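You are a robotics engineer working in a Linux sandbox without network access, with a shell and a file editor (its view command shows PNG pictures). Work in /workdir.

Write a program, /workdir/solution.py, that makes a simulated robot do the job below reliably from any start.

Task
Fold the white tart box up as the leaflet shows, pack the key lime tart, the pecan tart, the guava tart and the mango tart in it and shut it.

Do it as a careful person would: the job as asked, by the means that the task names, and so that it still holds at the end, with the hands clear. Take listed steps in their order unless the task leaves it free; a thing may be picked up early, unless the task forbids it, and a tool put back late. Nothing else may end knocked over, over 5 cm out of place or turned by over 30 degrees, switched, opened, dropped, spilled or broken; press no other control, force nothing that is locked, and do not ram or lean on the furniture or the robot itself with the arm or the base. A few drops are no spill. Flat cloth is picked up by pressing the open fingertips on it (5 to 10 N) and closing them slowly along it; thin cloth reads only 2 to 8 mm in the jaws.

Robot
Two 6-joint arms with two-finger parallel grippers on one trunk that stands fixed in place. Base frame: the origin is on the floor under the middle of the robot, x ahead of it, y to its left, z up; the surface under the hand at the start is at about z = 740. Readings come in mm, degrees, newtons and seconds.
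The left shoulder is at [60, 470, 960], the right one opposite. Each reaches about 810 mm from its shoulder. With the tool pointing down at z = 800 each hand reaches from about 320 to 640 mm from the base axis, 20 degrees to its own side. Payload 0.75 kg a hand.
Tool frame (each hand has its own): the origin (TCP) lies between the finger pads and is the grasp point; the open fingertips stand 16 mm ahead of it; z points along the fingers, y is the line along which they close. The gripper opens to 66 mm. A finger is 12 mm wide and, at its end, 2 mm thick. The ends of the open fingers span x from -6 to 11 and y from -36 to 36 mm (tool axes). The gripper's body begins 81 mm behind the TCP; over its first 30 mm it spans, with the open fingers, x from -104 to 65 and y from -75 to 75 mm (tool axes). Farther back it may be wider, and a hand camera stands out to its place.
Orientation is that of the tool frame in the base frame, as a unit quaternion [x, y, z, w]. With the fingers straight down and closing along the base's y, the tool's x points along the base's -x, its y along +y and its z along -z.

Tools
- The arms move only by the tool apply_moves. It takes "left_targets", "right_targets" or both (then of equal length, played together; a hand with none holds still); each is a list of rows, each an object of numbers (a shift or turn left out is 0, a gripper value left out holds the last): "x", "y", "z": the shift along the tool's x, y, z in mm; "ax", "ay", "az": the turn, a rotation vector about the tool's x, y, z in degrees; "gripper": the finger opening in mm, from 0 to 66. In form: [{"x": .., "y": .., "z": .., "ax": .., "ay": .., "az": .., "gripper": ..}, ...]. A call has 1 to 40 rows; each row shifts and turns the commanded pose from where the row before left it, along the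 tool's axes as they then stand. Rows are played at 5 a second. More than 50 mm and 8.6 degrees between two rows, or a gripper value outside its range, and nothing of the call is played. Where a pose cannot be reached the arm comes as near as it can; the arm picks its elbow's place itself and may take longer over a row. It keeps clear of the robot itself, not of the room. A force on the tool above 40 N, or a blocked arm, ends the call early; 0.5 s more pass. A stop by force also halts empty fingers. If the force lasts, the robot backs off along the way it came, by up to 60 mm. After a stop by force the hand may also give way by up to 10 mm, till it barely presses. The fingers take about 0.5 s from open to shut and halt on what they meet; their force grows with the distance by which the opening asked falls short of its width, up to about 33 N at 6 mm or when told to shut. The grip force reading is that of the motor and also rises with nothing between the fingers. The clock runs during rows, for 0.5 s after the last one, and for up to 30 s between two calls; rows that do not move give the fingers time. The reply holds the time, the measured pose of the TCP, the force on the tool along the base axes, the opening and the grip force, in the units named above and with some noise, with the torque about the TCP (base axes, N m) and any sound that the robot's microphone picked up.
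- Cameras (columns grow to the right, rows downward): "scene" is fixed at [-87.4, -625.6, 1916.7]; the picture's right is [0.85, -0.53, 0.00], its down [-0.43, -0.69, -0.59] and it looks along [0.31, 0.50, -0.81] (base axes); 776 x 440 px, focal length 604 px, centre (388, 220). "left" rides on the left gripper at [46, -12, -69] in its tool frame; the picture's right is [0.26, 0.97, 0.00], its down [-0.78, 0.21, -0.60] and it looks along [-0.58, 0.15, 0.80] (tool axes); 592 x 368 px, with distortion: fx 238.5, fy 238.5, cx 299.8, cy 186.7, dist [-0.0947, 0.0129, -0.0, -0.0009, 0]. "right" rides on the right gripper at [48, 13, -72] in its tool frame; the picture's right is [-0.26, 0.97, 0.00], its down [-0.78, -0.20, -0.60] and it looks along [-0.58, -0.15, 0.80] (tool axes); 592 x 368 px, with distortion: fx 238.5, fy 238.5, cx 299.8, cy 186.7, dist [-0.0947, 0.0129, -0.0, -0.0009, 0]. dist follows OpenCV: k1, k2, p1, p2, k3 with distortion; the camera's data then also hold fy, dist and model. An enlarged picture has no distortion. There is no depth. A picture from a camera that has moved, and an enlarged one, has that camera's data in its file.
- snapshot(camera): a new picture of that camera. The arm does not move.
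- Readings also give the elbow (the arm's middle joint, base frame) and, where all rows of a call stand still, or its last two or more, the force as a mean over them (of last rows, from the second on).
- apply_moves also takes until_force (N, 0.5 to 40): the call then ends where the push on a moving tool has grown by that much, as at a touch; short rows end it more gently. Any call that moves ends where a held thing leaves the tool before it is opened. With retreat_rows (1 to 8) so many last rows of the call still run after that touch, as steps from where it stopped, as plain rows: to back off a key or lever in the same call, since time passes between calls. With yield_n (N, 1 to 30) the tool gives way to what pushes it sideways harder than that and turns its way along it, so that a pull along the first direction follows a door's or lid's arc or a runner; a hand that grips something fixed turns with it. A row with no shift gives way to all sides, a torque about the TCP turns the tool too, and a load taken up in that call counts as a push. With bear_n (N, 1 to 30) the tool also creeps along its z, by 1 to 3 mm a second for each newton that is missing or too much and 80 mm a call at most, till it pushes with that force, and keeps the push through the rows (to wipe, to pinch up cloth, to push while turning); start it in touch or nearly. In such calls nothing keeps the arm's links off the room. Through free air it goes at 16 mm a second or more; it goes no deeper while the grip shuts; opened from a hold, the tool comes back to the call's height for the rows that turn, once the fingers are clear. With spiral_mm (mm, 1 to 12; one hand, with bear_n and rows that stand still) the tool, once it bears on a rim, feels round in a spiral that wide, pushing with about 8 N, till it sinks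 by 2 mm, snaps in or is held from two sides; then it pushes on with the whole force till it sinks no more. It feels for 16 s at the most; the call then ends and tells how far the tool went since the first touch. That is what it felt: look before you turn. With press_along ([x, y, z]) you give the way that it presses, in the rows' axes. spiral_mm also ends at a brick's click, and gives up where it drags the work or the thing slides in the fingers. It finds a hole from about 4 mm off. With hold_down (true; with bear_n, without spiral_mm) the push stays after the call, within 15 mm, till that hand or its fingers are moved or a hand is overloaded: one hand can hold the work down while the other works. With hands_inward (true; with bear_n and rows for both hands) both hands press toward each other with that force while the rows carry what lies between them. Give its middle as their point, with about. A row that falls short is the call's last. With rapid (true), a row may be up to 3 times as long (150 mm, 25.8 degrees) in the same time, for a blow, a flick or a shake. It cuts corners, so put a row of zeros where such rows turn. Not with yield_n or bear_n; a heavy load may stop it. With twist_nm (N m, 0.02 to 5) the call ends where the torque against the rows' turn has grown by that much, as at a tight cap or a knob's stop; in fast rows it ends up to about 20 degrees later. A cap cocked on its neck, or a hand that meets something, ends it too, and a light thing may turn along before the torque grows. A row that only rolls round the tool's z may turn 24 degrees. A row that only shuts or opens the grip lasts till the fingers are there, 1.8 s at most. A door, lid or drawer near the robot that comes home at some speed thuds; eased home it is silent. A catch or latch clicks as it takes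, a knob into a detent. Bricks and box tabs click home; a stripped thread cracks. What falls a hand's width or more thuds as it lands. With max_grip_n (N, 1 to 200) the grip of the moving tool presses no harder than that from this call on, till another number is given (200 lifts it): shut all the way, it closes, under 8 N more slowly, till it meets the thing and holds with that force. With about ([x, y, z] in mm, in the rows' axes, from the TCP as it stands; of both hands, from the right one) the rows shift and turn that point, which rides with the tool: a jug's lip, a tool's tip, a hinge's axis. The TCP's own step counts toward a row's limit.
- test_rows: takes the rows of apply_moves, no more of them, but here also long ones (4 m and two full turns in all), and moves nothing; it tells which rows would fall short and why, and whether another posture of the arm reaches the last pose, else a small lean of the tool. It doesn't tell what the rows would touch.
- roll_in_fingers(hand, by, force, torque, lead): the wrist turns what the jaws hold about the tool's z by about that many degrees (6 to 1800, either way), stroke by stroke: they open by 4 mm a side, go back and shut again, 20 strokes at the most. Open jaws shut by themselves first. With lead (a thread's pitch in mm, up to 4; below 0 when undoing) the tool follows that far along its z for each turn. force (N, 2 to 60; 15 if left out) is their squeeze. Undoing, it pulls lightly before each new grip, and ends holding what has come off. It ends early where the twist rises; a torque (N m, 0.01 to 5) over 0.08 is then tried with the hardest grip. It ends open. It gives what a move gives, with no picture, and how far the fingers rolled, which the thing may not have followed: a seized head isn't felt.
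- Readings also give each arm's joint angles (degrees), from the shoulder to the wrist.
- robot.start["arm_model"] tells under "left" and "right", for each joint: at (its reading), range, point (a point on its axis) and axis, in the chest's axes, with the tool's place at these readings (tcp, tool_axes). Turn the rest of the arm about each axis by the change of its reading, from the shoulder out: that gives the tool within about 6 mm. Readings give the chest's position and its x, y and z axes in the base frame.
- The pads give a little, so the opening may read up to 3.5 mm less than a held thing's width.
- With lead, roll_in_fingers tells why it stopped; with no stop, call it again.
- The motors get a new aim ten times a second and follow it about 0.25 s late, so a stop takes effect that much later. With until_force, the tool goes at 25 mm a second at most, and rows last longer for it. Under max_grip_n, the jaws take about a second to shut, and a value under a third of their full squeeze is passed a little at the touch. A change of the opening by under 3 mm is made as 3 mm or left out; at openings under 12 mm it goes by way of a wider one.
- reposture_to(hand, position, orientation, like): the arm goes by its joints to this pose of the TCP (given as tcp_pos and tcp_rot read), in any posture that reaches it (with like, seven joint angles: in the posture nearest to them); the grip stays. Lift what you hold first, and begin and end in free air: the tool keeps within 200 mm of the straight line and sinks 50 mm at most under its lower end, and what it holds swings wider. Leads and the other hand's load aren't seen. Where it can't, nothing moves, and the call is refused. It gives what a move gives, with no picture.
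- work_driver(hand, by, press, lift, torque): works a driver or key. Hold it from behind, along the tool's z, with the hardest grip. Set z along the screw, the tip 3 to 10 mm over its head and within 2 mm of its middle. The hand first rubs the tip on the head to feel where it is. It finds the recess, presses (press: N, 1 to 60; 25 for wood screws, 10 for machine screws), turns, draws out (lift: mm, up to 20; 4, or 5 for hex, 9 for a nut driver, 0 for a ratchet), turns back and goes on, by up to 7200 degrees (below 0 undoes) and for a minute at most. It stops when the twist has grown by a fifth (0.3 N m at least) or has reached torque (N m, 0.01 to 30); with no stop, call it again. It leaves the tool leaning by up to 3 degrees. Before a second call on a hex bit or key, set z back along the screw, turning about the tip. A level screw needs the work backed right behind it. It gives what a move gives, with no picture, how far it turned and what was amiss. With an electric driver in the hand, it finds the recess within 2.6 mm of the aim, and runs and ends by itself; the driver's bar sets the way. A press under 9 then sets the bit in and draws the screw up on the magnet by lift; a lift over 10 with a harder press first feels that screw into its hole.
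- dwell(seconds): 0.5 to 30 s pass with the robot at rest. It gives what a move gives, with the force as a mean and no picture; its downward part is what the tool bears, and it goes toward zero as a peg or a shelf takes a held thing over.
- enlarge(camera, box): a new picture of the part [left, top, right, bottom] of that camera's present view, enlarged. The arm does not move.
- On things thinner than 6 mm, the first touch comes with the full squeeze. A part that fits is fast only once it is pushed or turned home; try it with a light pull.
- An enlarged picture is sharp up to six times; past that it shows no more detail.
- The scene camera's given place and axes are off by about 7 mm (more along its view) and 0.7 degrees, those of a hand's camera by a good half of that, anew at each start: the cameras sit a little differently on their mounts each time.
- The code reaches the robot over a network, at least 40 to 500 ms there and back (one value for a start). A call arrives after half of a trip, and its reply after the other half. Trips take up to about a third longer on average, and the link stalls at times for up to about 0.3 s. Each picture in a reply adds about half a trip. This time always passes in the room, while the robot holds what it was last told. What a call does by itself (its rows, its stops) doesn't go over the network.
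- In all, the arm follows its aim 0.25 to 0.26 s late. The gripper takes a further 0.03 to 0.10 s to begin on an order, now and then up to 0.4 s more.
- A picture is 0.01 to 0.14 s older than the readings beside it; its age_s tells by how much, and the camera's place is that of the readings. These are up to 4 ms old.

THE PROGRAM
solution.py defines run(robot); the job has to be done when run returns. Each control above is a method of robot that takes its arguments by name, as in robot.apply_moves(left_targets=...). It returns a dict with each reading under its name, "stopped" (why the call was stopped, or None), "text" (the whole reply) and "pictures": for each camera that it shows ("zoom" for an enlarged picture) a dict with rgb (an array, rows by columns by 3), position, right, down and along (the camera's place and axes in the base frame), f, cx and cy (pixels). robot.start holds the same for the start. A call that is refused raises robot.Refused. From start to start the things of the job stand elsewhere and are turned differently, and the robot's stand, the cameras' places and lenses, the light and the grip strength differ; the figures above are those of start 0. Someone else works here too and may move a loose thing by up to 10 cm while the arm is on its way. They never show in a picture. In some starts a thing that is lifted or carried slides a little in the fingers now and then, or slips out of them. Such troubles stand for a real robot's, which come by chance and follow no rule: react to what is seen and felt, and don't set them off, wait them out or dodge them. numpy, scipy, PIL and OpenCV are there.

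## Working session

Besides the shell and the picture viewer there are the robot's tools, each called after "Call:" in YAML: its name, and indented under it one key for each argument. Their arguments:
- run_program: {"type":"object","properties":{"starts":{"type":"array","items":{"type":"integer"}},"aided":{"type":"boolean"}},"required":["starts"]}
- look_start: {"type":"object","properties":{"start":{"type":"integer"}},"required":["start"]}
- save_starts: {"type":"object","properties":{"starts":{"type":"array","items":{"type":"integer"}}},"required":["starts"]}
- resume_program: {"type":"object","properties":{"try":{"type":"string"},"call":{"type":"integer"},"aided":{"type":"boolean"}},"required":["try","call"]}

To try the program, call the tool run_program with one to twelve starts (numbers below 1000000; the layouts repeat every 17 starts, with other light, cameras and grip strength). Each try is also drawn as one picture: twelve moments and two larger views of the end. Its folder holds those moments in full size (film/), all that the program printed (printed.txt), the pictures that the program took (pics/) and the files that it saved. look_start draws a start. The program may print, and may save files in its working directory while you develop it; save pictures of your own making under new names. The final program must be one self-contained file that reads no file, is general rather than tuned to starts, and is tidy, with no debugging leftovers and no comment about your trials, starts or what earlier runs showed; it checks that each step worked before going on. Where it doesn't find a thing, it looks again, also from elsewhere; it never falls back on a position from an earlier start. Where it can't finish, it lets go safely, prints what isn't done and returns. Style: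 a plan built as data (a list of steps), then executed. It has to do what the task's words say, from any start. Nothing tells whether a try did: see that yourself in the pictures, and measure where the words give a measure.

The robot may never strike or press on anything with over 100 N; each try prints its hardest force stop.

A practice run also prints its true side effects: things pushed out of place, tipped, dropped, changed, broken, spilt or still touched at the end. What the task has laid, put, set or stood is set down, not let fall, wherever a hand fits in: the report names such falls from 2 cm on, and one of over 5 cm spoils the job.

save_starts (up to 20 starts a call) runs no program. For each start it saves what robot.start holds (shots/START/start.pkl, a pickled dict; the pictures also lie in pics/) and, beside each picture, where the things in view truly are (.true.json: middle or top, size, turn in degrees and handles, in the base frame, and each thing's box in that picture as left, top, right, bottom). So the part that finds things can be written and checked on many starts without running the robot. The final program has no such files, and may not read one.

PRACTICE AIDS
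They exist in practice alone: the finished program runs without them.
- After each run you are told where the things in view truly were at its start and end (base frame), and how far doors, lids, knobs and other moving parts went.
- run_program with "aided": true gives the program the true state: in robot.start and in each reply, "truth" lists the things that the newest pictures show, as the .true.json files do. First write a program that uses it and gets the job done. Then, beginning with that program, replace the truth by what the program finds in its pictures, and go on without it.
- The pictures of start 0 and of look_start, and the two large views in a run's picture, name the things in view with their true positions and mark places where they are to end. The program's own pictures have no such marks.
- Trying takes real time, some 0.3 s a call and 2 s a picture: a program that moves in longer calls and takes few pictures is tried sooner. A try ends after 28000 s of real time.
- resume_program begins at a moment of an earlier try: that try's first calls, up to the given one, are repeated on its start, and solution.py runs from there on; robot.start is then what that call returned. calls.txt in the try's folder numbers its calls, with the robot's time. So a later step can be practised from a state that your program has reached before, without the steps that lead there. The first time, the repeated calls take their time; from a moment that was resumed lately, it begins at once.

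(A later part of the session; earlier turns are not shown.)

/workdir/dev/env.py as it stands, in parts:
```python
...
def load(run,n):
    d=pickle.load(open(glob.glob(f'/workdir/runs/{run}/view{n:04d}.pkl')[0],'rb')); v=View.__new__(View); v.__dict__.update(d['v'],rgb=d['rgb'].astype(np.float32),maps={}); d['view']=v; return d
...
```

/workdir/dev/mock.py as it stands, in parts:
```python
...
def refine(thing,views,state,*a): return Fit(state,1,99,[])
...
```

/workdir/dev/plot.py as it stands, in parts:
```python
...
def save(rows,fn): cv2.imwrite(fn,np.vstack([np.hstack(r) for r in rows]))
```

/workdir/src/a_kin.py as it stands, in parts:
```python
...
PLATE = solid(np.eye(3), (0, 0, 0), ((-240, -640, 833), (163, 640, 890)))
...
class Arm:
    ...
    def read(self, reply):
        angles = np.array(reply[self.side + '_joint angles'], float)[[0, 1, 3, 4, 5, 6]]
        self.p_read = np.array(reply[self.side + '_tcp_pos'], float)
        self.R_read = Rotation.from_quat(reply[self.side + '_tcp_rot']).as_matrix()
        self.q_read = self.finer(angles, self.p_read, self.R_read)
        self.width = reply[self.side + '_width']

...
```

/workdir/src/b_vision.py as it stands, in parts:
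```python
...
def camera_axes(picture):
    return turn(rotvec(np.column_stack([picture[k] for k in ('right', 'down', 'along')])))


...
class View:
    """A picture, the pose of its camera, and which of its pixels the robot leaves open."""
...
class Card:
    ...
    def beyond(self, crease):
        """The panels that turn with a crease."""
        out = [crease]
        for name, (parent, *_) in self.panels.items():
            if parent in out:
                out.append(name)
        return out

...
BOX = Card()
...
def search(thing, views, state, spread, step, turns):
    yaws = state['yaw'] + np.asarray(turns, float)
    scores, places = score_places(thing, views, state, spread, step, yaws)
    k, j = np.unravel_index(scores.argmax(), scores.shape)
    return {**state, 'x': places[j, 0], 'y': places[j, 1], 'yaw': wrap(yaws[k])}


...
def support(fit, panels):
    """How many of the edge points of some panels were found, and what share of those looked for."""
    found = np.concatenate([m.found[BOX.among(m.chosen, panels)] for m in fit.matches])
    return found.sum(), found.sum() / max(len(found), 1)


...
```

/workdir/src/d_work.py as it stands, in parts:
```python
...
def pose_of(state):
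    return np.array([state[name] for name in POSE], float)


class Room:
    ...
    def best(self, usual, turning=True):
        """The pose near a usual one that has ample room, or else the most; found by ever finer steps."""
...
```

View /tmp/a.png

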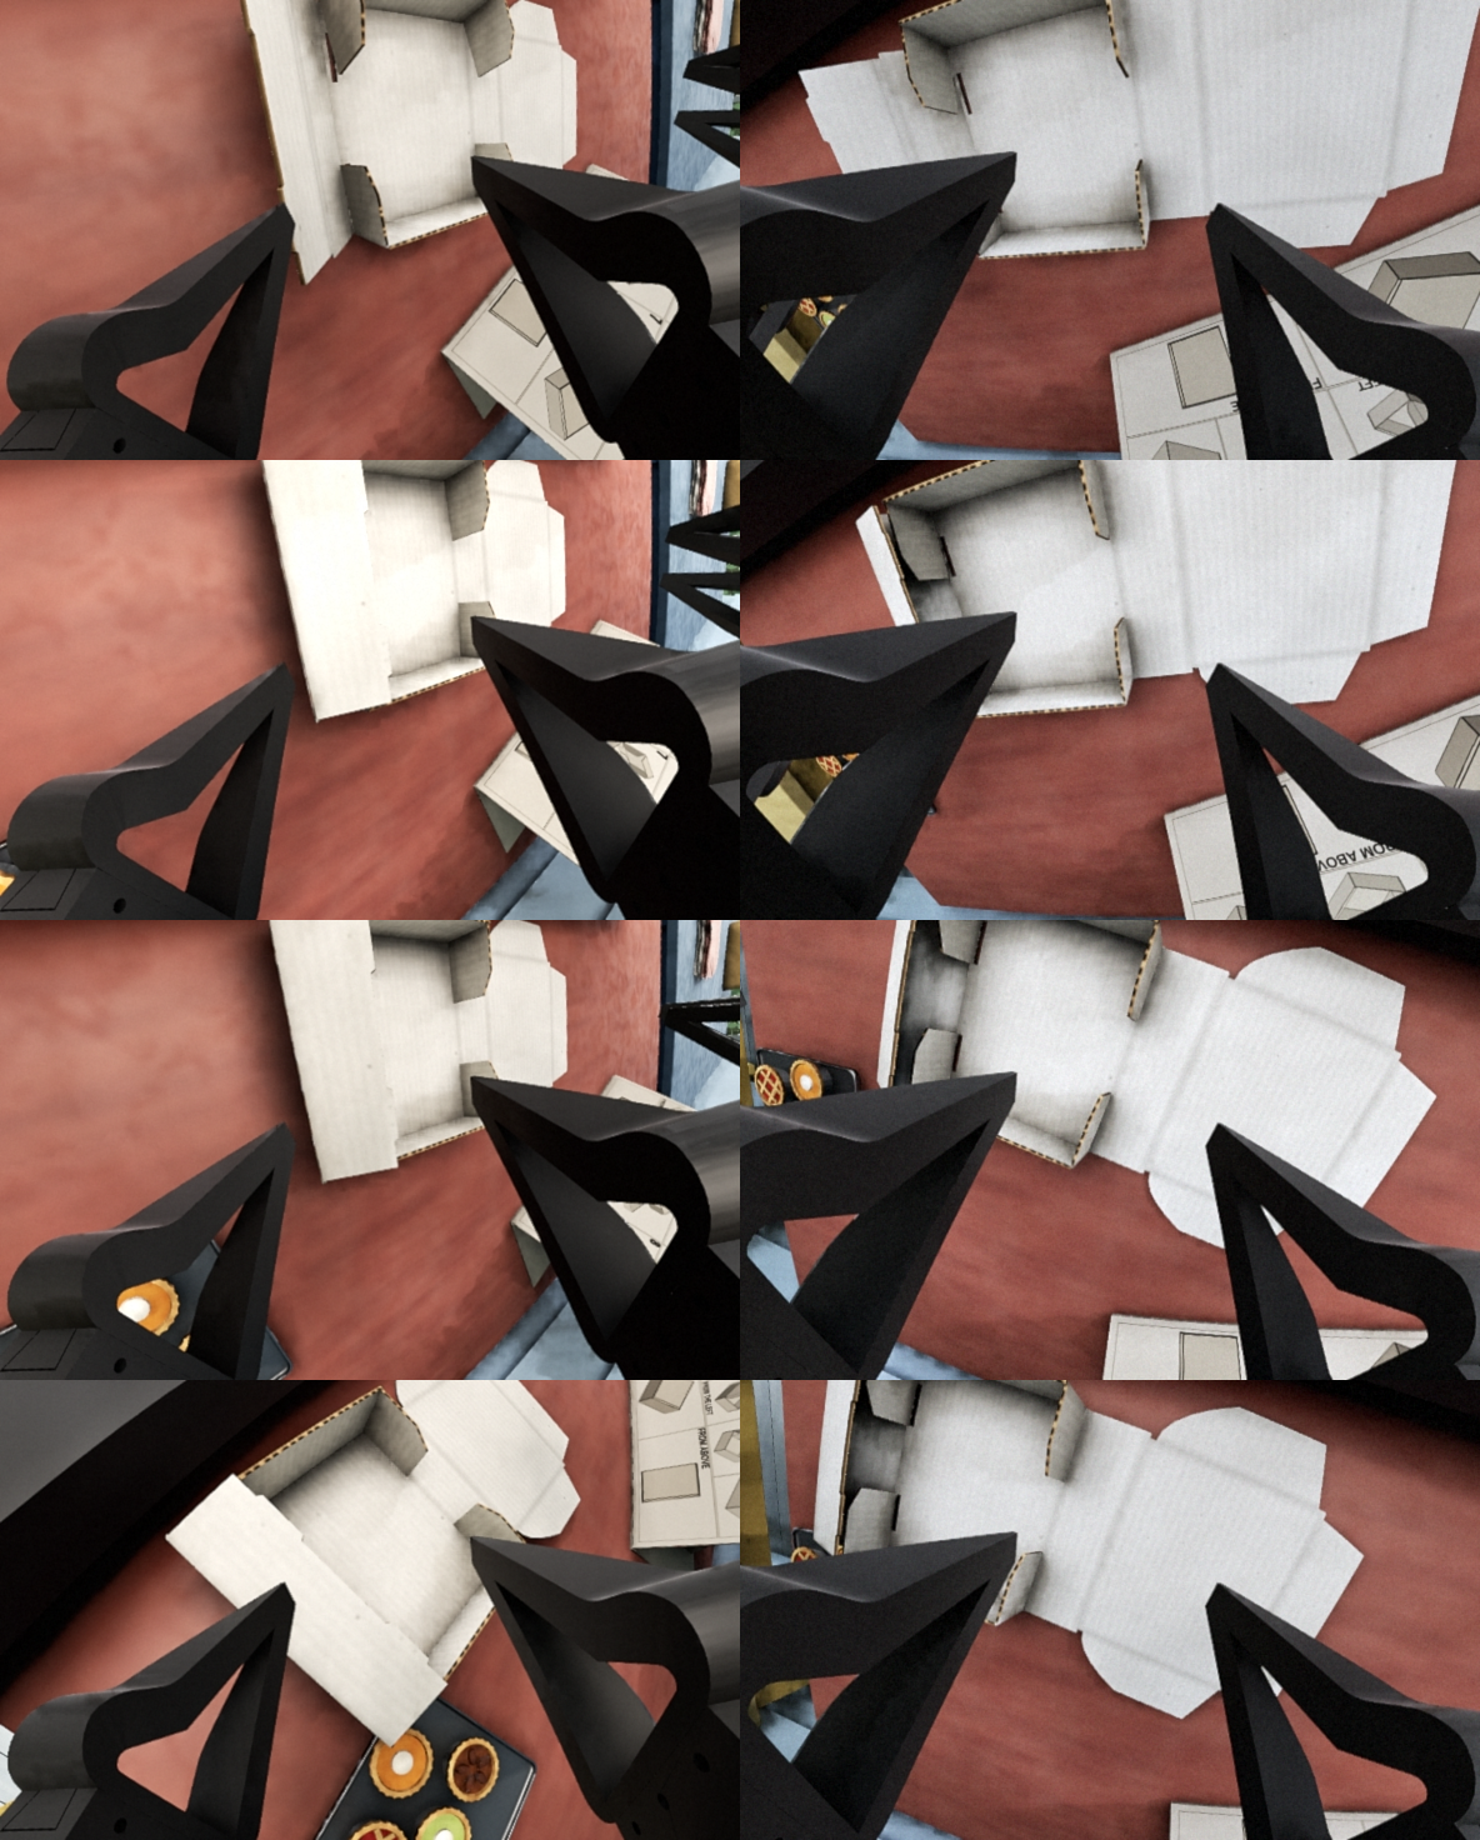

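```bash
cd /workdir; cat > solution.py <<'E'
def run(robot):
    s = robot.start
    print({k: s[k] for k in s if k.startswith('right_') and 'joint' not in k})
    print(s['text'][-300:])
    seen = {}
    for cam in ('scene', 'left', 'right'):
        r = robot.snapshot(camera=cam)
        for t in r.get('truth') or []:
            if 'now' in t: seen[t['name'][15:]] = t['now']
    print(seen)
E
sed -n 345,356p runs/083_start7002/log.txt | cut -c1-250; sed -n '/^class Rig/,$p' src/a_kin.py
```

```text
#291 t=753   fit(44) 0.91/313 x=337.8 y=148.5 yaw=-8.6 front=49.0 ['71/1.00'] err side-=-2.9 x=+3.6 y=+0.0 yaw=+0.1 0.5s
#291 t=753   -> ok 
#291 t=753 STEP 15 roll the inner wall over
#292 t=757    go L [ 1.8 26.4 82.7] e=[-1.2  1.4 -1.3] w=0.0 | x=334 y=148 yaw=-9
#293 t=757   refine box left 0.84/41 [338.1 147.4  -9.2] moved [ 0.2 -1.1 -0.6] err side-=-2.9 x=+3.8 y=-1.1 yaw=-0.6
#294 t=759    go L [ 2.4 23.8 15.7] e=[-0.6 -1.2  0.7] w=0.0 | x=334 y=148 yaw=-9
#295 t=762    go L [ 2.5 24.9  2.7] e=[-0.5 -0.1 -1.3] w=0.0 | x=335 y=148 yaw=-9
#296 t=765    go R [   1.9 -203.5   54.8] e=[-1.1 -1.  -1.1] w=66.1 | x=335 y=148 yaw=-9
#297 t=766    go R [   3.9 -189.1   41.6] e=[0.9 0.4 1.6] w=66.1 | x=335 y=148 yaw=-9
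#298 t=770    go R [  2.3 -92.7  83.6] e=[-0.7  2.4  2. ] w=26.6 | front=90 x=335 y=148 yaw=-9
#299 t=775 TEXT ['stopped in row 20 (right hand): the held thing left the tool; the commanded pose is now the measured one']
#300 t=778    go L [ 2.9 25.   2.5] e=[-0.1  0.  -1.5] w=0.0 | front=90 rim=98 inner=38 side-=90 x=335 y=148 yaw=-9
class Rig:
    """Both arms and their cameras."""

    def __init__(self, robot):
        self.robot = robot
        self.arms = {side: Arm(side, robot.start) for side in SIDES}
        self.clicks = 0

    def call(self, name, **arguments):
        try:
            reply = getattr(self.robot, name)(**arguments)
        except self.robot.Refused as refusal:
            for arm in self.arms.values():
                arm.take_up()
            raise Trouble(f'refused: {refusal}')
        if 'left_tcp_pos' in reply:
            for arm in self.arms.values():
                arm.read(reply)
        self.clicks += ' '.join(re.findall(r'heard:.*', reply.get('text') or '')).count('click')
        return reply

    def go(self, aims, step=25., spin=5., free=False, carrying=False, squeeze=None):
        """Plays a list of aims for one hand or for each of both. Fingers that lose touch count only when carrying."""
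        options = {} if squeeze is None else {'max_grip_n': squeeze}
        for slower in 0.7 ** np.arange(6):
            paths = {side: self.arms[side].path(some, step * slower, spin * slower) for side, some in aims.items()}
            count = max(map(len, paths.values()))
            paths = {side: path + path[-1:] * (count - len(path)) for side, path in paths.items()}
            rows = {side: self.arms[side].rows(path) for side, path in paths.items()}
            sizes = np.array([list(row.values())[:6] for some in rows.values() for row, _ in some]).reshape(-1, 2, 3)
            if np.all(np.linalg.norm(sizes, axis=2) < (49, 8.4)):
                break
        played, shortfall = 0, {side: np.zeros(2) for side in aims}
        while played < count:
            targets = {side + '_targets': [row for row, _ in some[played:played + 40]] for side, some in rows.items()}
            reply = self.call('apply_moves', **targets, **options)
            short = re.findall(r'(left|right) hand out of reach(.*)', reply['text'])
            last_row = re.search(r'row (\d+)', reply['stopped'] or ' '.join(line for _, line in short))
            played = min(played + (max(int(last_row.group(1)), 1) if last_row else 40), count)
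            for side, some in rows.items():
                arm = self.arms[side]
                arm.q, arm.way, arm.push, arm.command = some[played - 1][1]
            if reply['stopped']:
                unplayed = {side: path[played - 1:] for side, path in paths.items()}
                return self.after_stop(reply['stopped'], unplayed, free, carrying)
            for side, line in short:
                misses = re.findall(r'short by ([\d.]+) mm and ([\d.]+)', line) or [(8, 0)]
                shortfall[side] += np.array(misses, float).max(0)
                if np.any(shortfall[side] > (18, 8)):
                    self.arms[side].take_up()
                    raise Unreachable(f'the {side} hand fell short')
        for side in aims if free else ():
            if shortfall[side].any():
                self.arms[side].take_up()
            else:
                self.arms[side].learn()

    def after_stop(self, why, unplayed, free, carrying):
        """Goes on with the rest of a move if the fingers merely let go of the card; any other stop is trouble."""
        pressing = {side: [Aim(*arm.tip(), push=arm.push)] for side, arm in self.arms.items()
                    if side not in unplayed and arm.push.any()}
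        for arm in self.arms.values():
            arm.reset()
        lost_touch = 'left the tool' in why
        if lost_touch and not carrying:
            if pressing:
                self.go(pressing)
            return self.go(unplayed, 45, 8, free)
        for arm in self.arms.values():
            arm.q = arm.q_read
        raise (Slipped if lost_touch else Trouble)(why)

    def stay(self, side, rows, grip=None, **options):
        arm = self.arms[side]
        self.go({side: [Aim(*arm.tip(), grip, arm.push)] * rows}, **options)

    def settle(self, side, aim, within=1.2, **options):
        """Goes to an aim through free air and makes up for what the arm falls short of it."""
        arm = self.arms[side]
        self.go({side: [aim]}, free=True, **options)
        for _ in range(2):
            if np.linalg.norm(arm.tip(arm.q_read)[0] - aim.tip) > within:
                arm.q = arm.q_read
                self.go({side: [aim] * 2}, free=True, **options)

    def other(self, side):
        return self.arms[SIDES[side == 'left']]

    def view(self, camera, in_the_way=()):
        picture, in_the_way = self.call('snapshot', camera=camera)['pictures'][camera], [PLATE, *in_the_way]
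        if camera not in SIDES:
            return View(picture, (np.array(picture['position']), camera_axes(picture)), in_the_way)
        arm, other = self.arms[camera], self.other(camera)
        R = camera_axes(picture) @ arm.mount[1].T
        q = arm.finer(arm.q_read, picture['position'] - R @ arm.mount[0], R)
        return View(picture, arm.camera(q), in_the_way + arm.solids(q)[:1] + other.solids(other.q_read), camera, q)
```

Call:
resume_program:
  try: "081_start7002"
  call: 308
  aided: true

```text
start 7002: the program ran to its end; ended at 779 s after 3 calls; force stops 0; side effects: tb sheet was pushed out of place; tart box is still touched; tart box front is still touched; tart box inner is still touched; picture: runs/084_start7002/film.png
truly, at the start (base frame, mm): white tart box middle [333.0, 292.0, 741.0], turned -155.0 degrees; key lime tart middle [408.0, -203.0, 754.0], turned 126.0 degrees; white tart box inside top [333.0, 290.0, 743.0], turned -155.0 degrees; pecan tart middle [360.0, -136.0, 754.0], turned 151.0 degrees; guava tart middle [342.0, -251.0, 754.0], turned 176.0 degrees; mango tart middle [294.0, -184.0, 754.0], turned -159.0 degrees; small baking tin middle [351.0, -193.0, 744.0], turned 126.0 degrees; white tart box right back ear middle [270.0, 145.0, 741.0], turned to 0.0 degrees (shut 90.0, open 0.0); white tart box right lid wing middle [325.0, 52.0, 741.0], turned to 0.0 degrees (shut 90.0, open 0.0); white tart box back wall middle [378.0, 194.0, 741.0], turned to -0.0 degrees (shut 90.0, open 0.0); white tart box lid middle [421.0, 100.0, 741.0], turned to 0.0 degrees (shut 90.0, open 0.0); white tart box lid flap middle [462.0, 11.0, 741.0], turned to 0.0 degrees (shut 90.0, open 0.0); white tart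 box right side middle [225.0, 243.0, 741.0], turned to 0.0 degrees (shut 90.0, open 0.0); white tart box left lid wing middle [520.0, 142.0, 741.0], turned to 0.0 degrees (shut 90.0, open 0.0); white tart box left back ear middle [485.0, 244.0, 741.0], turned to 0.0 degrees (shut 90.0, open 0.0); white tart box left side middle [440.0, 341.0, 741.0], turned to 0.0 degrees (shut 90.0, open 0.0)
truly, at the end (base frame, mm): white tart box middle [330.0, 154.0, 741.0], turned -7.0 degrees; white tart box inside top [331.0, 155.0, 743.0], turned -7.0 degrees; pecan tart middle [482.0, -250.0, 754.0], turned 134.0 degrees; guava tart middle [441.0, -342.0, 754.0], turned 146.0 degrees; mango tart middle [420.0, -275.0, 754.0], turned 169.0 degrees; white tart box wall top middle [320.0, 74.0, 798.0], turned to 19.4 degrees (shut 90.0, open 0.0); white tart box inner wall middle [323.0, 98.0, 788.0], turned to 99.5 degrees (shut 90.0, open 0.0); white tart box front wall middle [320.0, 73.0, 768.0], turned to 90.5 degrees (shut 90.0, open 0.0); white tart box right front ear middle [384.0, 68.0, 770.0], turned to 90.1 degrees (shut 90.0, open 0.0); white tart box left front ear middle [255.0, 86.0, 772.0], turned to 91.4 degrees (shut 90.0, open 0.0); white tart box back wall middle [344.0, 261.0, 741.0], turned to 0.0 degrees (shut 90.0, open 0.0); white tart box right back ear middle [404.0, 223.0, 770.0], turned to 89.2 degrees (shut 90.0, open 0.0); white tart box left back ear middle [275.0, 240.0, 772.0], turned to 89.6 degrees (shut 90.0, open 0.0); white tart box right side middle [423.0, 142.0, 768.0], turned to 86.4 degrees (shut 90.0, open 0.0); white tart box left side middle [236.0, 166.0, 768.0], turned to 81.9 degrees (shut 90.0, open 0.0); white tart box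 lid middle [358.0, 363.0, 742.0], turned to 0.0 degrees (shut 90.0, open 0.0)
truly, parts that move: white tart box right back ear turns from 90 (shut) to 0 (open) degrees: 0 at the start, -71.1 to 153.3 on the way, 89.2 at the end; white tart box right lid wing turns from 90 (shut) to 0 (open) degrees: 0 at the start, 0 to 0.3 on the way, 0.2 at the end; white tart box back wall turns from 90 (shut) to 0 (open) degrees: -0 at the start, -2 to 0.3 on the way, 0 at the end; white tart box lid turns from 90 (shut) to 0 (open) degrees: 0 at the start, -0.3 to 0.2 on the way, 0 at the end; white tart box lid flap turns from 90 (shut) to 0 (open) degrees: 0 at the start, 0 to 0 on the way, 0 at the end; white tart box right side turns from 90 (shut) to 0 (open) degrees: 0 at the start, 0 to 159.9 on the way, 86.4 at the end; white tart box left lid wing turns from 90 (shut) to 0 (open) degrees: 0 at the start, 0 to 0.2 on the way, 0.2 at the end; white tart box left back ear turns from 90 (shut) to 0 (open) degrees: 0 at the start, -72.4 to 154.3 on the way, 89.6 at the end
{'right_tcp_pos': [329.5, 82.8, 794.1], 'right_tcp_rot': [0.087, 0.987, 0.138, -0.003], 'right_force': [-6.5, -14.7, 14.1], 'right_moment': [0.12, 0.0, -0.06], 'right_width': 42.0, 'right_gripper_force': 19.2, 'right_elbow': [192.0, -222.9, 1082.0]}
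ght_gripper_force: 19.2
right_joint angles: [61.9, 55.2, 0.0, 53.4, 7.8, 57.1, 68.4]
right_elbow: [192.0, -222.9, 1082.0]
right joints allow a turn about the tool's z of: [100.0, -240.0]
chest position: [-0.6, -0.3, 960.0]
chest axes: [[1.0, 0.0, 0.0006], [0.0, 1.0, 0.0003], [-0.0006, -0.0003, 1.0]]
{'inner wall': 99.1, 'wall top': 18.5, 'front wall': 90.5, 'left front ear': 91.4, 'back wall': 0.0, 'right back ear': 89.2, 'left back ear': 89.6, 'right side': 86.4, 'left side': 81.7, 'lid': 0.0, 'right front ear': 90.1, 'right lid wing': 0.2}
```

Call:
resume_program:
  try: "081_start7002"
  call: 307
  aided: true

```text
start 7002: the program ran to its end; ended at 774 s after 3 calls; force stops 0; side effects: tb sheet was pushed out of place; tart box is still touched; tart box inner is still touched; picture: runs/085_start7002/film.png
truly, at the start (base frame, mm): white tart box middle [333.0, 292.0, 741.0], turned -155.0 degrees; key lime tart middle [408.0, -203.0, 754.0], turned 126.0 degrees; white tart box inside top [333.0, 290.0, 743.0], turned -155.0 degrees; pecan tart middle [360.0, -136.0, 754.0], turned 151.0 degrees; guava tart middle [342.0, -251.0, 754.0], turned 176.0 degrees; mango tart middle [294.0, -184.0, 754.0], turned -159.0 degrees; small baking tin middle [351.0, -193.0, 744.0], turned 126.0 degrees; white tart box right back ear middle [270.0, 145.0, 741.0], turned to 0.0 degrees (shut 90.0, open 0.0); white tart box right lid wing middle [325.0, 52.0, 741.0], turned to 0.0 degrees (shut 90.0, open 0.0); white tart box back wall middle [378.0, 194.0, 741.0], turned to -0.0 degrees (shut 90.0, open 0.0); white tart box lid middle [421.0, 100.0, 741.0], turned to 0.0 degrees (shut 90.0, open 0.0); white tart box lid flap middle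 [462.0, 11.0, 741.0], turned to 0.0 degrees (shut 90.0, open 0.0); white tart box right side middle [225.0, 243.0, 741.0], turned to 0.0 degrees (shut 90.0, open 0.0); white tart box left lid wing middle [520.0, 142.0, 741.0], turned to 0.0 degrees (shut 90.0, open 0.0); white tart box left back ear middle [485.0, 244.0, 741.0], turned to 0.0 degrees (shut 90.0, open 0.0); white tart box left side middle [440.0, 341.0, 741.0], turned to 0.0 degrees (shut 90.0, open 0.0)
truly, at the end (base frame, mm): white tart box middle [330.0, 154.0, 741.0], turned -7.0 degrees; white tart box inside top [331.0, 155.0, 743.0], turned -7.0 degrees; white tart box inner wall middle [320.0, 74.0, 827.0], turned to 2.2 degrees (shut 90.0, open 0.0); white tart box wall top middle [320.0, 72.0, 798.0], turned to 2.9 degrees (shut 90.0, open 0.0); white tart box front wall middle [320.0, 72.0, 768.0], turned to 89.3 degrees (shut 90.0, open 0.0); white tart box back wall middle [344.0, 261.0, 741.0], turned to 0.0 degrees (shut 90.0, open 0.0); white tart box right back ear middle [404.0, 223.0, 770.0], turned to 89.2 degrees (shut 90.0, open 0.0); white tart box left back ear middle [272.0, 240.0, 774.0], turned to 89.6 degrees (shut 90.0, open 0.0); white tart box right front ear middle [383.0, 68.0, 770.0], turned to 89.5 degrees (shut 90.0, open 0.0); white tart box left front ear middle [252.0, 85.0, 774.0], turned to 90.3 degrees (shut 90.0, open 0.0); white tart box right side middle [423.0, 142.0, 768.0], turned to 86.6 degrees (shut 90.0, open 0.0); white tart box left side middle [234.0, 166.0, 767.0], turned to 76.9 degrees (shut 90.0, open 0.0); white tart box lid middle [358.0, 363.0, 742.0], turned to 0.0 degrees (shut 90.0, open 0.0); white tart box right lid wing middle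 [465.0, 353.0, 742.0], turned to 0.2 degrees (shut 90.0, open 0.0); white tart box left lid wing middle [252.0, 380.0, 742.0], turned to 0.2 degrees (shut 90.0, open 0.0); white tart box lid flap middle [370.0, 461.0, 742.0], turned to -0.2 degrees (shut 90.0, open 0.0)
truly, parts that move: white tart box right back ear turns from 90 (shut) to 0 (open) degrees: 0 at the start, -71.1 to 153.3 on the way, 89.2 at the end; white tart box right lid wing turns from 90 (shut) to 0 (open) degrees: 0 at the start, 0 to 0.3 on the way, 0.2 at the end; white tart box back wall turns from 90 (shut) to 0 (open) degrees: -0 at the start, -2 to 0.3 on the way, 0 at the end; white tart box lid turns from 90 (shut) to 0 (open) degrees: 0 at the start, -0.3 to 0.2 on the way, 0 at the end; white tart box lid flap turns from 90 (shut) to 0 (open) degrees: 0 at the start, -0.2 to 0 on the way, -0.2 at the end; white tart box right side turns from 90 (shut) to 0 (open) degrees: 0 at the start, 0 to 159.9 on the way, 86.6 at the end; white tart box left lid wing turns from 90 (shut) to 0 (open) degrees: 0 at the start, 0 to 0.2 on the way, 0.2 at the end; white tart box left back ear turns from 90 (shut) to 0 (open) degrees: 0 at the start, -72.4 to 154.3 on the way, 89.6 at the end
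{'right_tcp_pos': [323.2, 47.6, 835.4], 'right_tcp_rot': [0.084, 0.929, 0.36, 0.01], 'right_force': [-4.4, -7.7, 2.0], 'right_moment': [0.04, -0.07, -0.12], 'right_width': 26.6, 'right_gripper_force': 0.1, 'right_elbow': [180.0, -282.9, 1170.0]}
ght_gripper_force: 0.1
right_joint angles: [57.2, 35.4, 0.0, 93.1, 55.5, 21.1, 20.0]
right_elbow: [180.0, -282.9, 1170.0]
right joints allow a turn about the tool's z of: [150.0, -190.0]
chest position: [-0.5, -0.2, 960.0]
chest axes: [[1.0, 0.0, 0.0004], [0.0, 1.0, 0.0001], [-0.0004, -0.0001, 1.0]]
{'inner wall': 2.2, 'wall top': 2.9, 'front wall': 89.2, 'back wall': 0.0, 'right back ear': 89.2, 'left back ear': 89.6, 'right front ear': 89.5, 'left front ear': 90.3, 'right side': 86.6, 'left side': 76.9, 'lid': 0.0, 'right lid wing': 0.2, 'left lid wing': 0.2, 'lid flap': -0.2}
```

```bash
cd /workdir; ls runs/084_start7002/pics; python3 - <<'E'
from PIL import Image
import glob
fs=sorted(glob.glob('runs/084_start7002/pics/*.png'))
fs=[f for f in fs if 'scene' not in f][-2:]
s=Image.new('RGB',(592*2,368))
for k,f in enumerate(fs): s.paste(Image.open(f),(592*k,0))
s.resize((1776,552)).save('/tmp/a.png')
E
grep -h -A12 "STEP 15" runs/078_start*/log.txt | grep "go R" | grep "rim=" | awk '{print}' | cut -c1-150 | head -20
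```

```text
355_scene.json
355_scene.png
356_left.json
356_left.png
357_right.json
357_right.png
#288 t=641    go R [  3.5 -67.1  27.1] e=[0.5 1.8 3.4] w=37.0 | front=90 rim=98 inner=33 side-=90 x=330 y=155 yaw=-5
#288 t=641    go R [  3.5 -67.1  27.1] e=[0.5 1.8 3.4] w=37.0 | front=90 rim=98 inner=33 side-=90 x=330 y=155 yaw=-5
#290 t=661    go R [  3.  -66.8  29.3] e=[0.  2.  5.6] w=34.3 | front=90 rim=98 inner=28 side-=90 x=338 y=148 yaw=-8
#293 t=669    go R [   1.3 -147.3   12.4] e=[-1.7 -3.  -5.6] w=33.9 | front=90 rim=97 inner=57 side-=90 x=326 y=72 yaw=-9
#293 t=669    go R [   1.3 -147.3   12.4] e=[-1.7 -3.  -5.6] w=33.9 | front=90 rim=97 inner=57 side-=90 x=326 y=72 yaw=-9
#301 t=711    go R [  3.2 -66.6  28.5] e=[0.2 2.2 4.7] w=34.5 | front=90 rim=98 inner=30 side-=90 x=338 y=150 yaw=-6
#301 t=711    go R [  3.2 -66.6  28.5] e=[0.2 2.2 4.7] w=34.5 | front=90 rim=98 inner=30 side-=90 x=338 y=150 yaw=-6
#303 t=680    go R [  2.  -67.3  28.5] e=[-1.   1.5  4.8] w=34.7 | front=90 rim=97 inner=32 side-=90 x=353 y=145 yaw=-7
#303 t=680    go R [  2.  -67.3  28.5] e=[-1.   1.5  4.8] w=34.7 | front=90 rim=97 inner=32 side-=90 x=353 y=145 yaw=-7
#299 t=705    go R [  3.6 -67.1  30.5] e=[0.6 1.7 6.8] w=34.6 | front=90 rim=98 inner=28 side-=90 x=342 y=140 yaw=-8
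#299 t=705    go R [  3.6 -67.1  30.5] e=[0.6 1.7 6.8] w=34.6 | front=90 rim=98 inner=28 side-=90 x=342 y=140 yaw=-8
```

View /tmp/a.png

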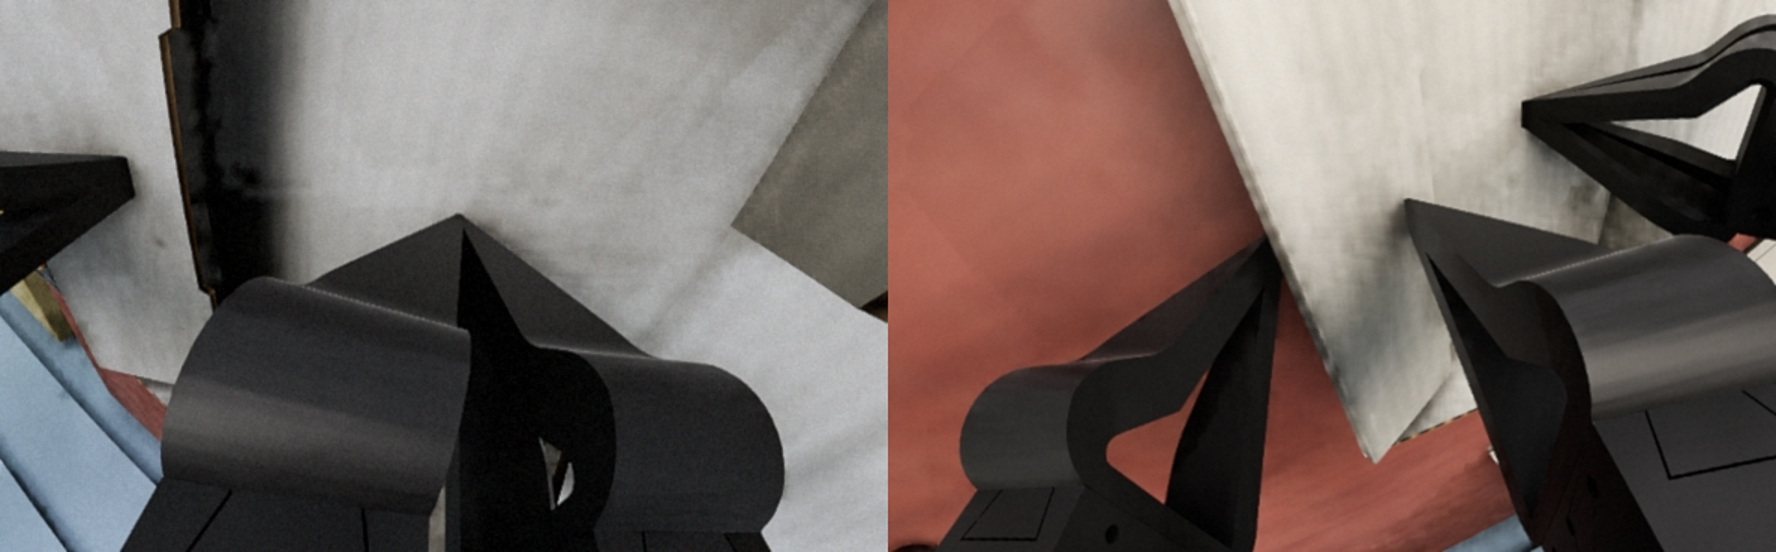

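```bash
cd /workdir; ls runs/081_start7002/pics/*.png | sed 's/.*\///; s/.png//' | tr '\n' ' '; echo; grep -h "fit(" runs/078_start*/log.txt runs/083*/log.txt | grep -o "side[+-]=[+-][0-9.]*" | sort -t= -k2 -n | uniq -c | awk '{print $2}' | head -20 | tr '\n' ' '; python3 - <<'E'
from PIL import Image, ImageDraw
import glob
fs=sorted(glob.glob('runs/081_start7002/pics/*.png'))
fs=[f for f in fs if 120<int(f.split('/')[-1][:3])<305 and 'right' in f]
W,H=444,276
s=Image.new('RGB',(W*4,H*((len(fs)+3)//4)))
for k,f in enumerate(fs):
    im=Image.open(f).resize((W,H)); ImageDraw.Draw(im).text((5,5),f.split('/')[-1],fill=(0,255,0)); s.paste(im,(W*(k%4),H*(k//4)))
s.save('/tmp/a.png')
E
```

```text
000_left 000_right 000_scene 001_scene 002_scene 006_left 009_left 012_left 014_left 017_left 022_right 025_right 027_right 030_right 032_right 035_left 037_left 042_right 045_right 057_right 061_left 071_right 072_left 076_left 085_right 087_left 091_left 093_left 096_left 098_left 101_left 106_right 108_right 111_right 113_right 115_right 118_right 122_left 135_right 136_left 140_left 151_right 156_left 168_right 169_left 173_left 183_right 184_left 188_left 198_right 199_left 202_right 203_left 205_right 209_left 222_right 223_left 226_left 236_right 237_left 240_right 241_left 244_right 248_left 260_right 261_left 264_right 265_left 267_right 272_left 283_right 284_left 288_left 298_right 299_left 302_right 303_left 306_right 311_left 323_right 324_left 326_left 330_right 343_right 344_left 346_left 361_right 362_left 364_left 379_right 380_left 382_left 401_right 402_left 405_right 406_left 409_right 410_left 413_right 414_left 417_right 419_right 422_right 424_right 426_right 
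side-=-11.8 side-=-4.9 side-=-4.8 side-=-4.6 side-=-4.5 side-=-4.4 side-=-4.3 side-=-4.2 side-=-4.1 side-=-4.0 side-=-3.9 side-=-3.8 side-=-3.7 side-=-3.6 side-=-3.5 side-=-3.4 side-=-3.3 side-=-3.2 side-=-3.1 side-=-3.0 
```

View /tmp/a.png

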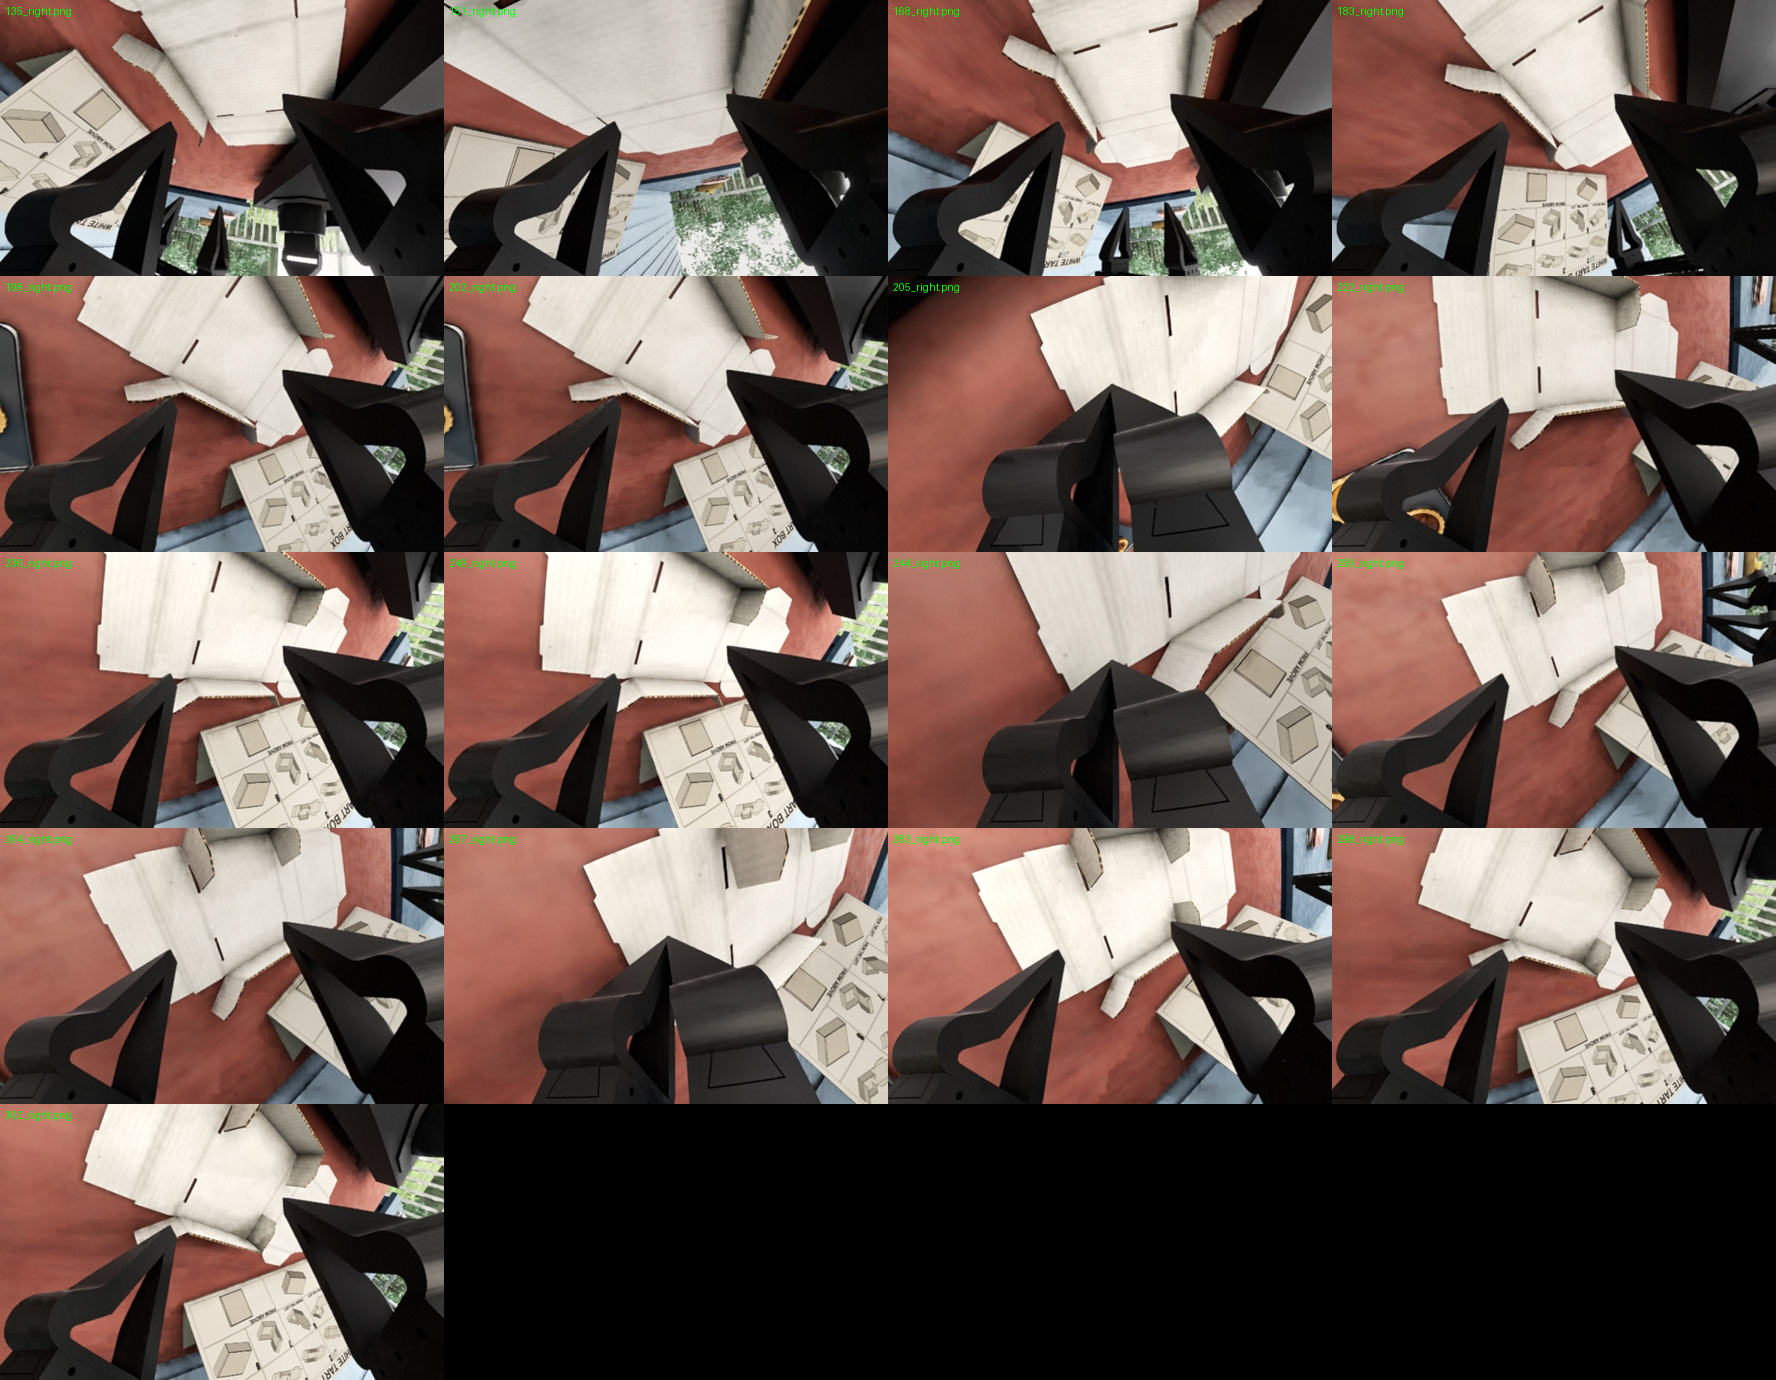

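```bash
cd /workdir; cat > /tmp/hist.py <<'E'
exec(open('/workdir/dev/env.py').read())
from PIL import Image
def mk(n):
    f=f'/workdir/runs/081_start7002/pics/{n}'
    d=json.load(open(f+'.json')); d['rgb']=np.array(Image.open(f+'.png').convert('RGB'))
    v=View(d,(np.array(d['position']),camera_axes(d)),[PLATE],n[4:])
    dark=(v.rgb.max(2)<75)&(v.rgb[:,:,0]-v.rgb[:,:,1]<12)
    dark=cv2.dilate(cv2.morphologyEx(dark.astype(np.uint8),cv2.MORPH_OPEN,np.ones((9,9))),np.ones((9,9)))
    v.open=v.open*(1-dark); return v
flat=dict.fromkeys(BOX.names[1:],0.)
S={**flat,'x':322,'y':145,'yaw':-155,('side',-1):88,('ear',-1,1):-39,('ear',-1,-1):-39}
seq=[('135_right','136_left',{}),('168_right','169_left',{'x':340,'y':130,'yaw':0,('side',1):90,('ear',1,1):-39,('ear',1,-1):-39,('ear',-1,-1):-60}),('183_right','184_left',{'x':350,'y':110,'yaw':-5}),('198_right','199_left',{'x':356,'y':82,'yaw':-10}),('222_right','223_left',{('ear',-1,1):88}),('236_right','237_left',{'x':387,'y':131,'yaw':3}),('260_right','261_left',{('ear',-1,-1):88}),('283_right','284_left',{('ear',1,1):88}),('298_right','299_left',{'x':338,'y':146,'yaw':-9}),('323_right','324_left',{('ear',1,-1):88}),('343_right','344_left',{'front':49})]
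for a,b,ch in seq:
    S={**S,**ch}; out=''
    for n in (a,b):
        v=mk(n); best=None
        for ang in (78,90):
            st=search(BOX,[v],{**S,('side',-1):ang},(80,80),5,range(-12,13,2))
            f=refine(BOX,[v],st,{'x':8,'y':8,'yaw':3,**{k:6 for k in BOX.names[1:] if st[k]}},(8,3),(12,8,5,3,2))
            if not best or f.count>best.count: best=f
        f=best; out+=f" | {n} {f.share:.2f}/{f.count} {pose_of(f.state)} s-={f.state['side',-1]:.0f} ({support(f,BOX.beyond(('side',-1)))[0]}) s+={f.state['side',1]:.0f} ({support(f,BOX.beyond(('side',1)))[0]})"
    print(out)
E
python3 /tmp/hist.py
```

```text
 | 135_right 0.92/163 [ 317.   145.2 -155.5] s-=91 (74) s+=0 (20) | 136_left 0.84/203 [ 322.5  133.3 -149. ] s-=92 (82) s+=0 (12)
 | 168_right 0.95/219 [337.3 130.   -1.4] s-=87 (26) s+=92 (84) | 169_left 0.94/203 [339.7 125.2   4.7] s-=86 (38) s+=92 (83)
 | 183_right 0.93/214 [358.   88.9 -10.3] s-=87 (40) s+=90 (81) | 184_left 0.96/220 [360.3  81.   -4.6] s-=86 (43) s+=90 (81)
 | 198_right 0.91/224 [353.7  41.1 -17.4] s-=86 (37) s+=89 (67) | 199_left 0.94/199 [351.1  33.5 -11.6] s-=84 (36) s+=89 (59)
 | 222_right 0.98/170 [353.4  44.4 -16. ] s-=83 (7) s+=89 (56) | 223_left 0.96/230 [355.3  39.8 -11.1] s-=82 (22) s+=89 (47)
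 | 236_right 0.96/211 [392.4 140.3   4.4] s-=83 (20) s+=88 (61) | 237_left 0.96/216 [392.2 136.5   9.5] s-=83 (49) s+=88 (87)
 | 260_right 0.97/199 [394.8 139.4   3.9] s-=80 (18) s+=92 (48) | 261_left 0.94/241 [396.8 136.2   8.4] s-=74 (23) s+=92 (73)
 | 283_right 0.91/179 [394.8 139.5   3.9] s-=77 (10) s+=89 (45) | 284_left 0.93/183 [396.3 136.3   9.6] s-=76 (13) s+=89 (40)
 | 298_right 0.96/190 [336.3 155.7  -8.7] s-=77 (30) s+=90 (47) | 299_left 0.93/208 [333.8 151.5  -4. ] s-=74 (42) s+=90 (77)
 | 323_right 0.89/191 [340.1 153.2  -8.5] s-=76 (46) s+=88 (43) | 324_left 0.93/166 [339.1 151.8  -2. ] s-=74 (25) s+=87 (48)
 | 343_right 0.91/149 [340.3 156.1  -8.5] s-=79 (6) s+=87 (34) | 344_left 0.93/164 [339.6 152.1  -2.1] s-=74 (26) s+=87 (48)
```

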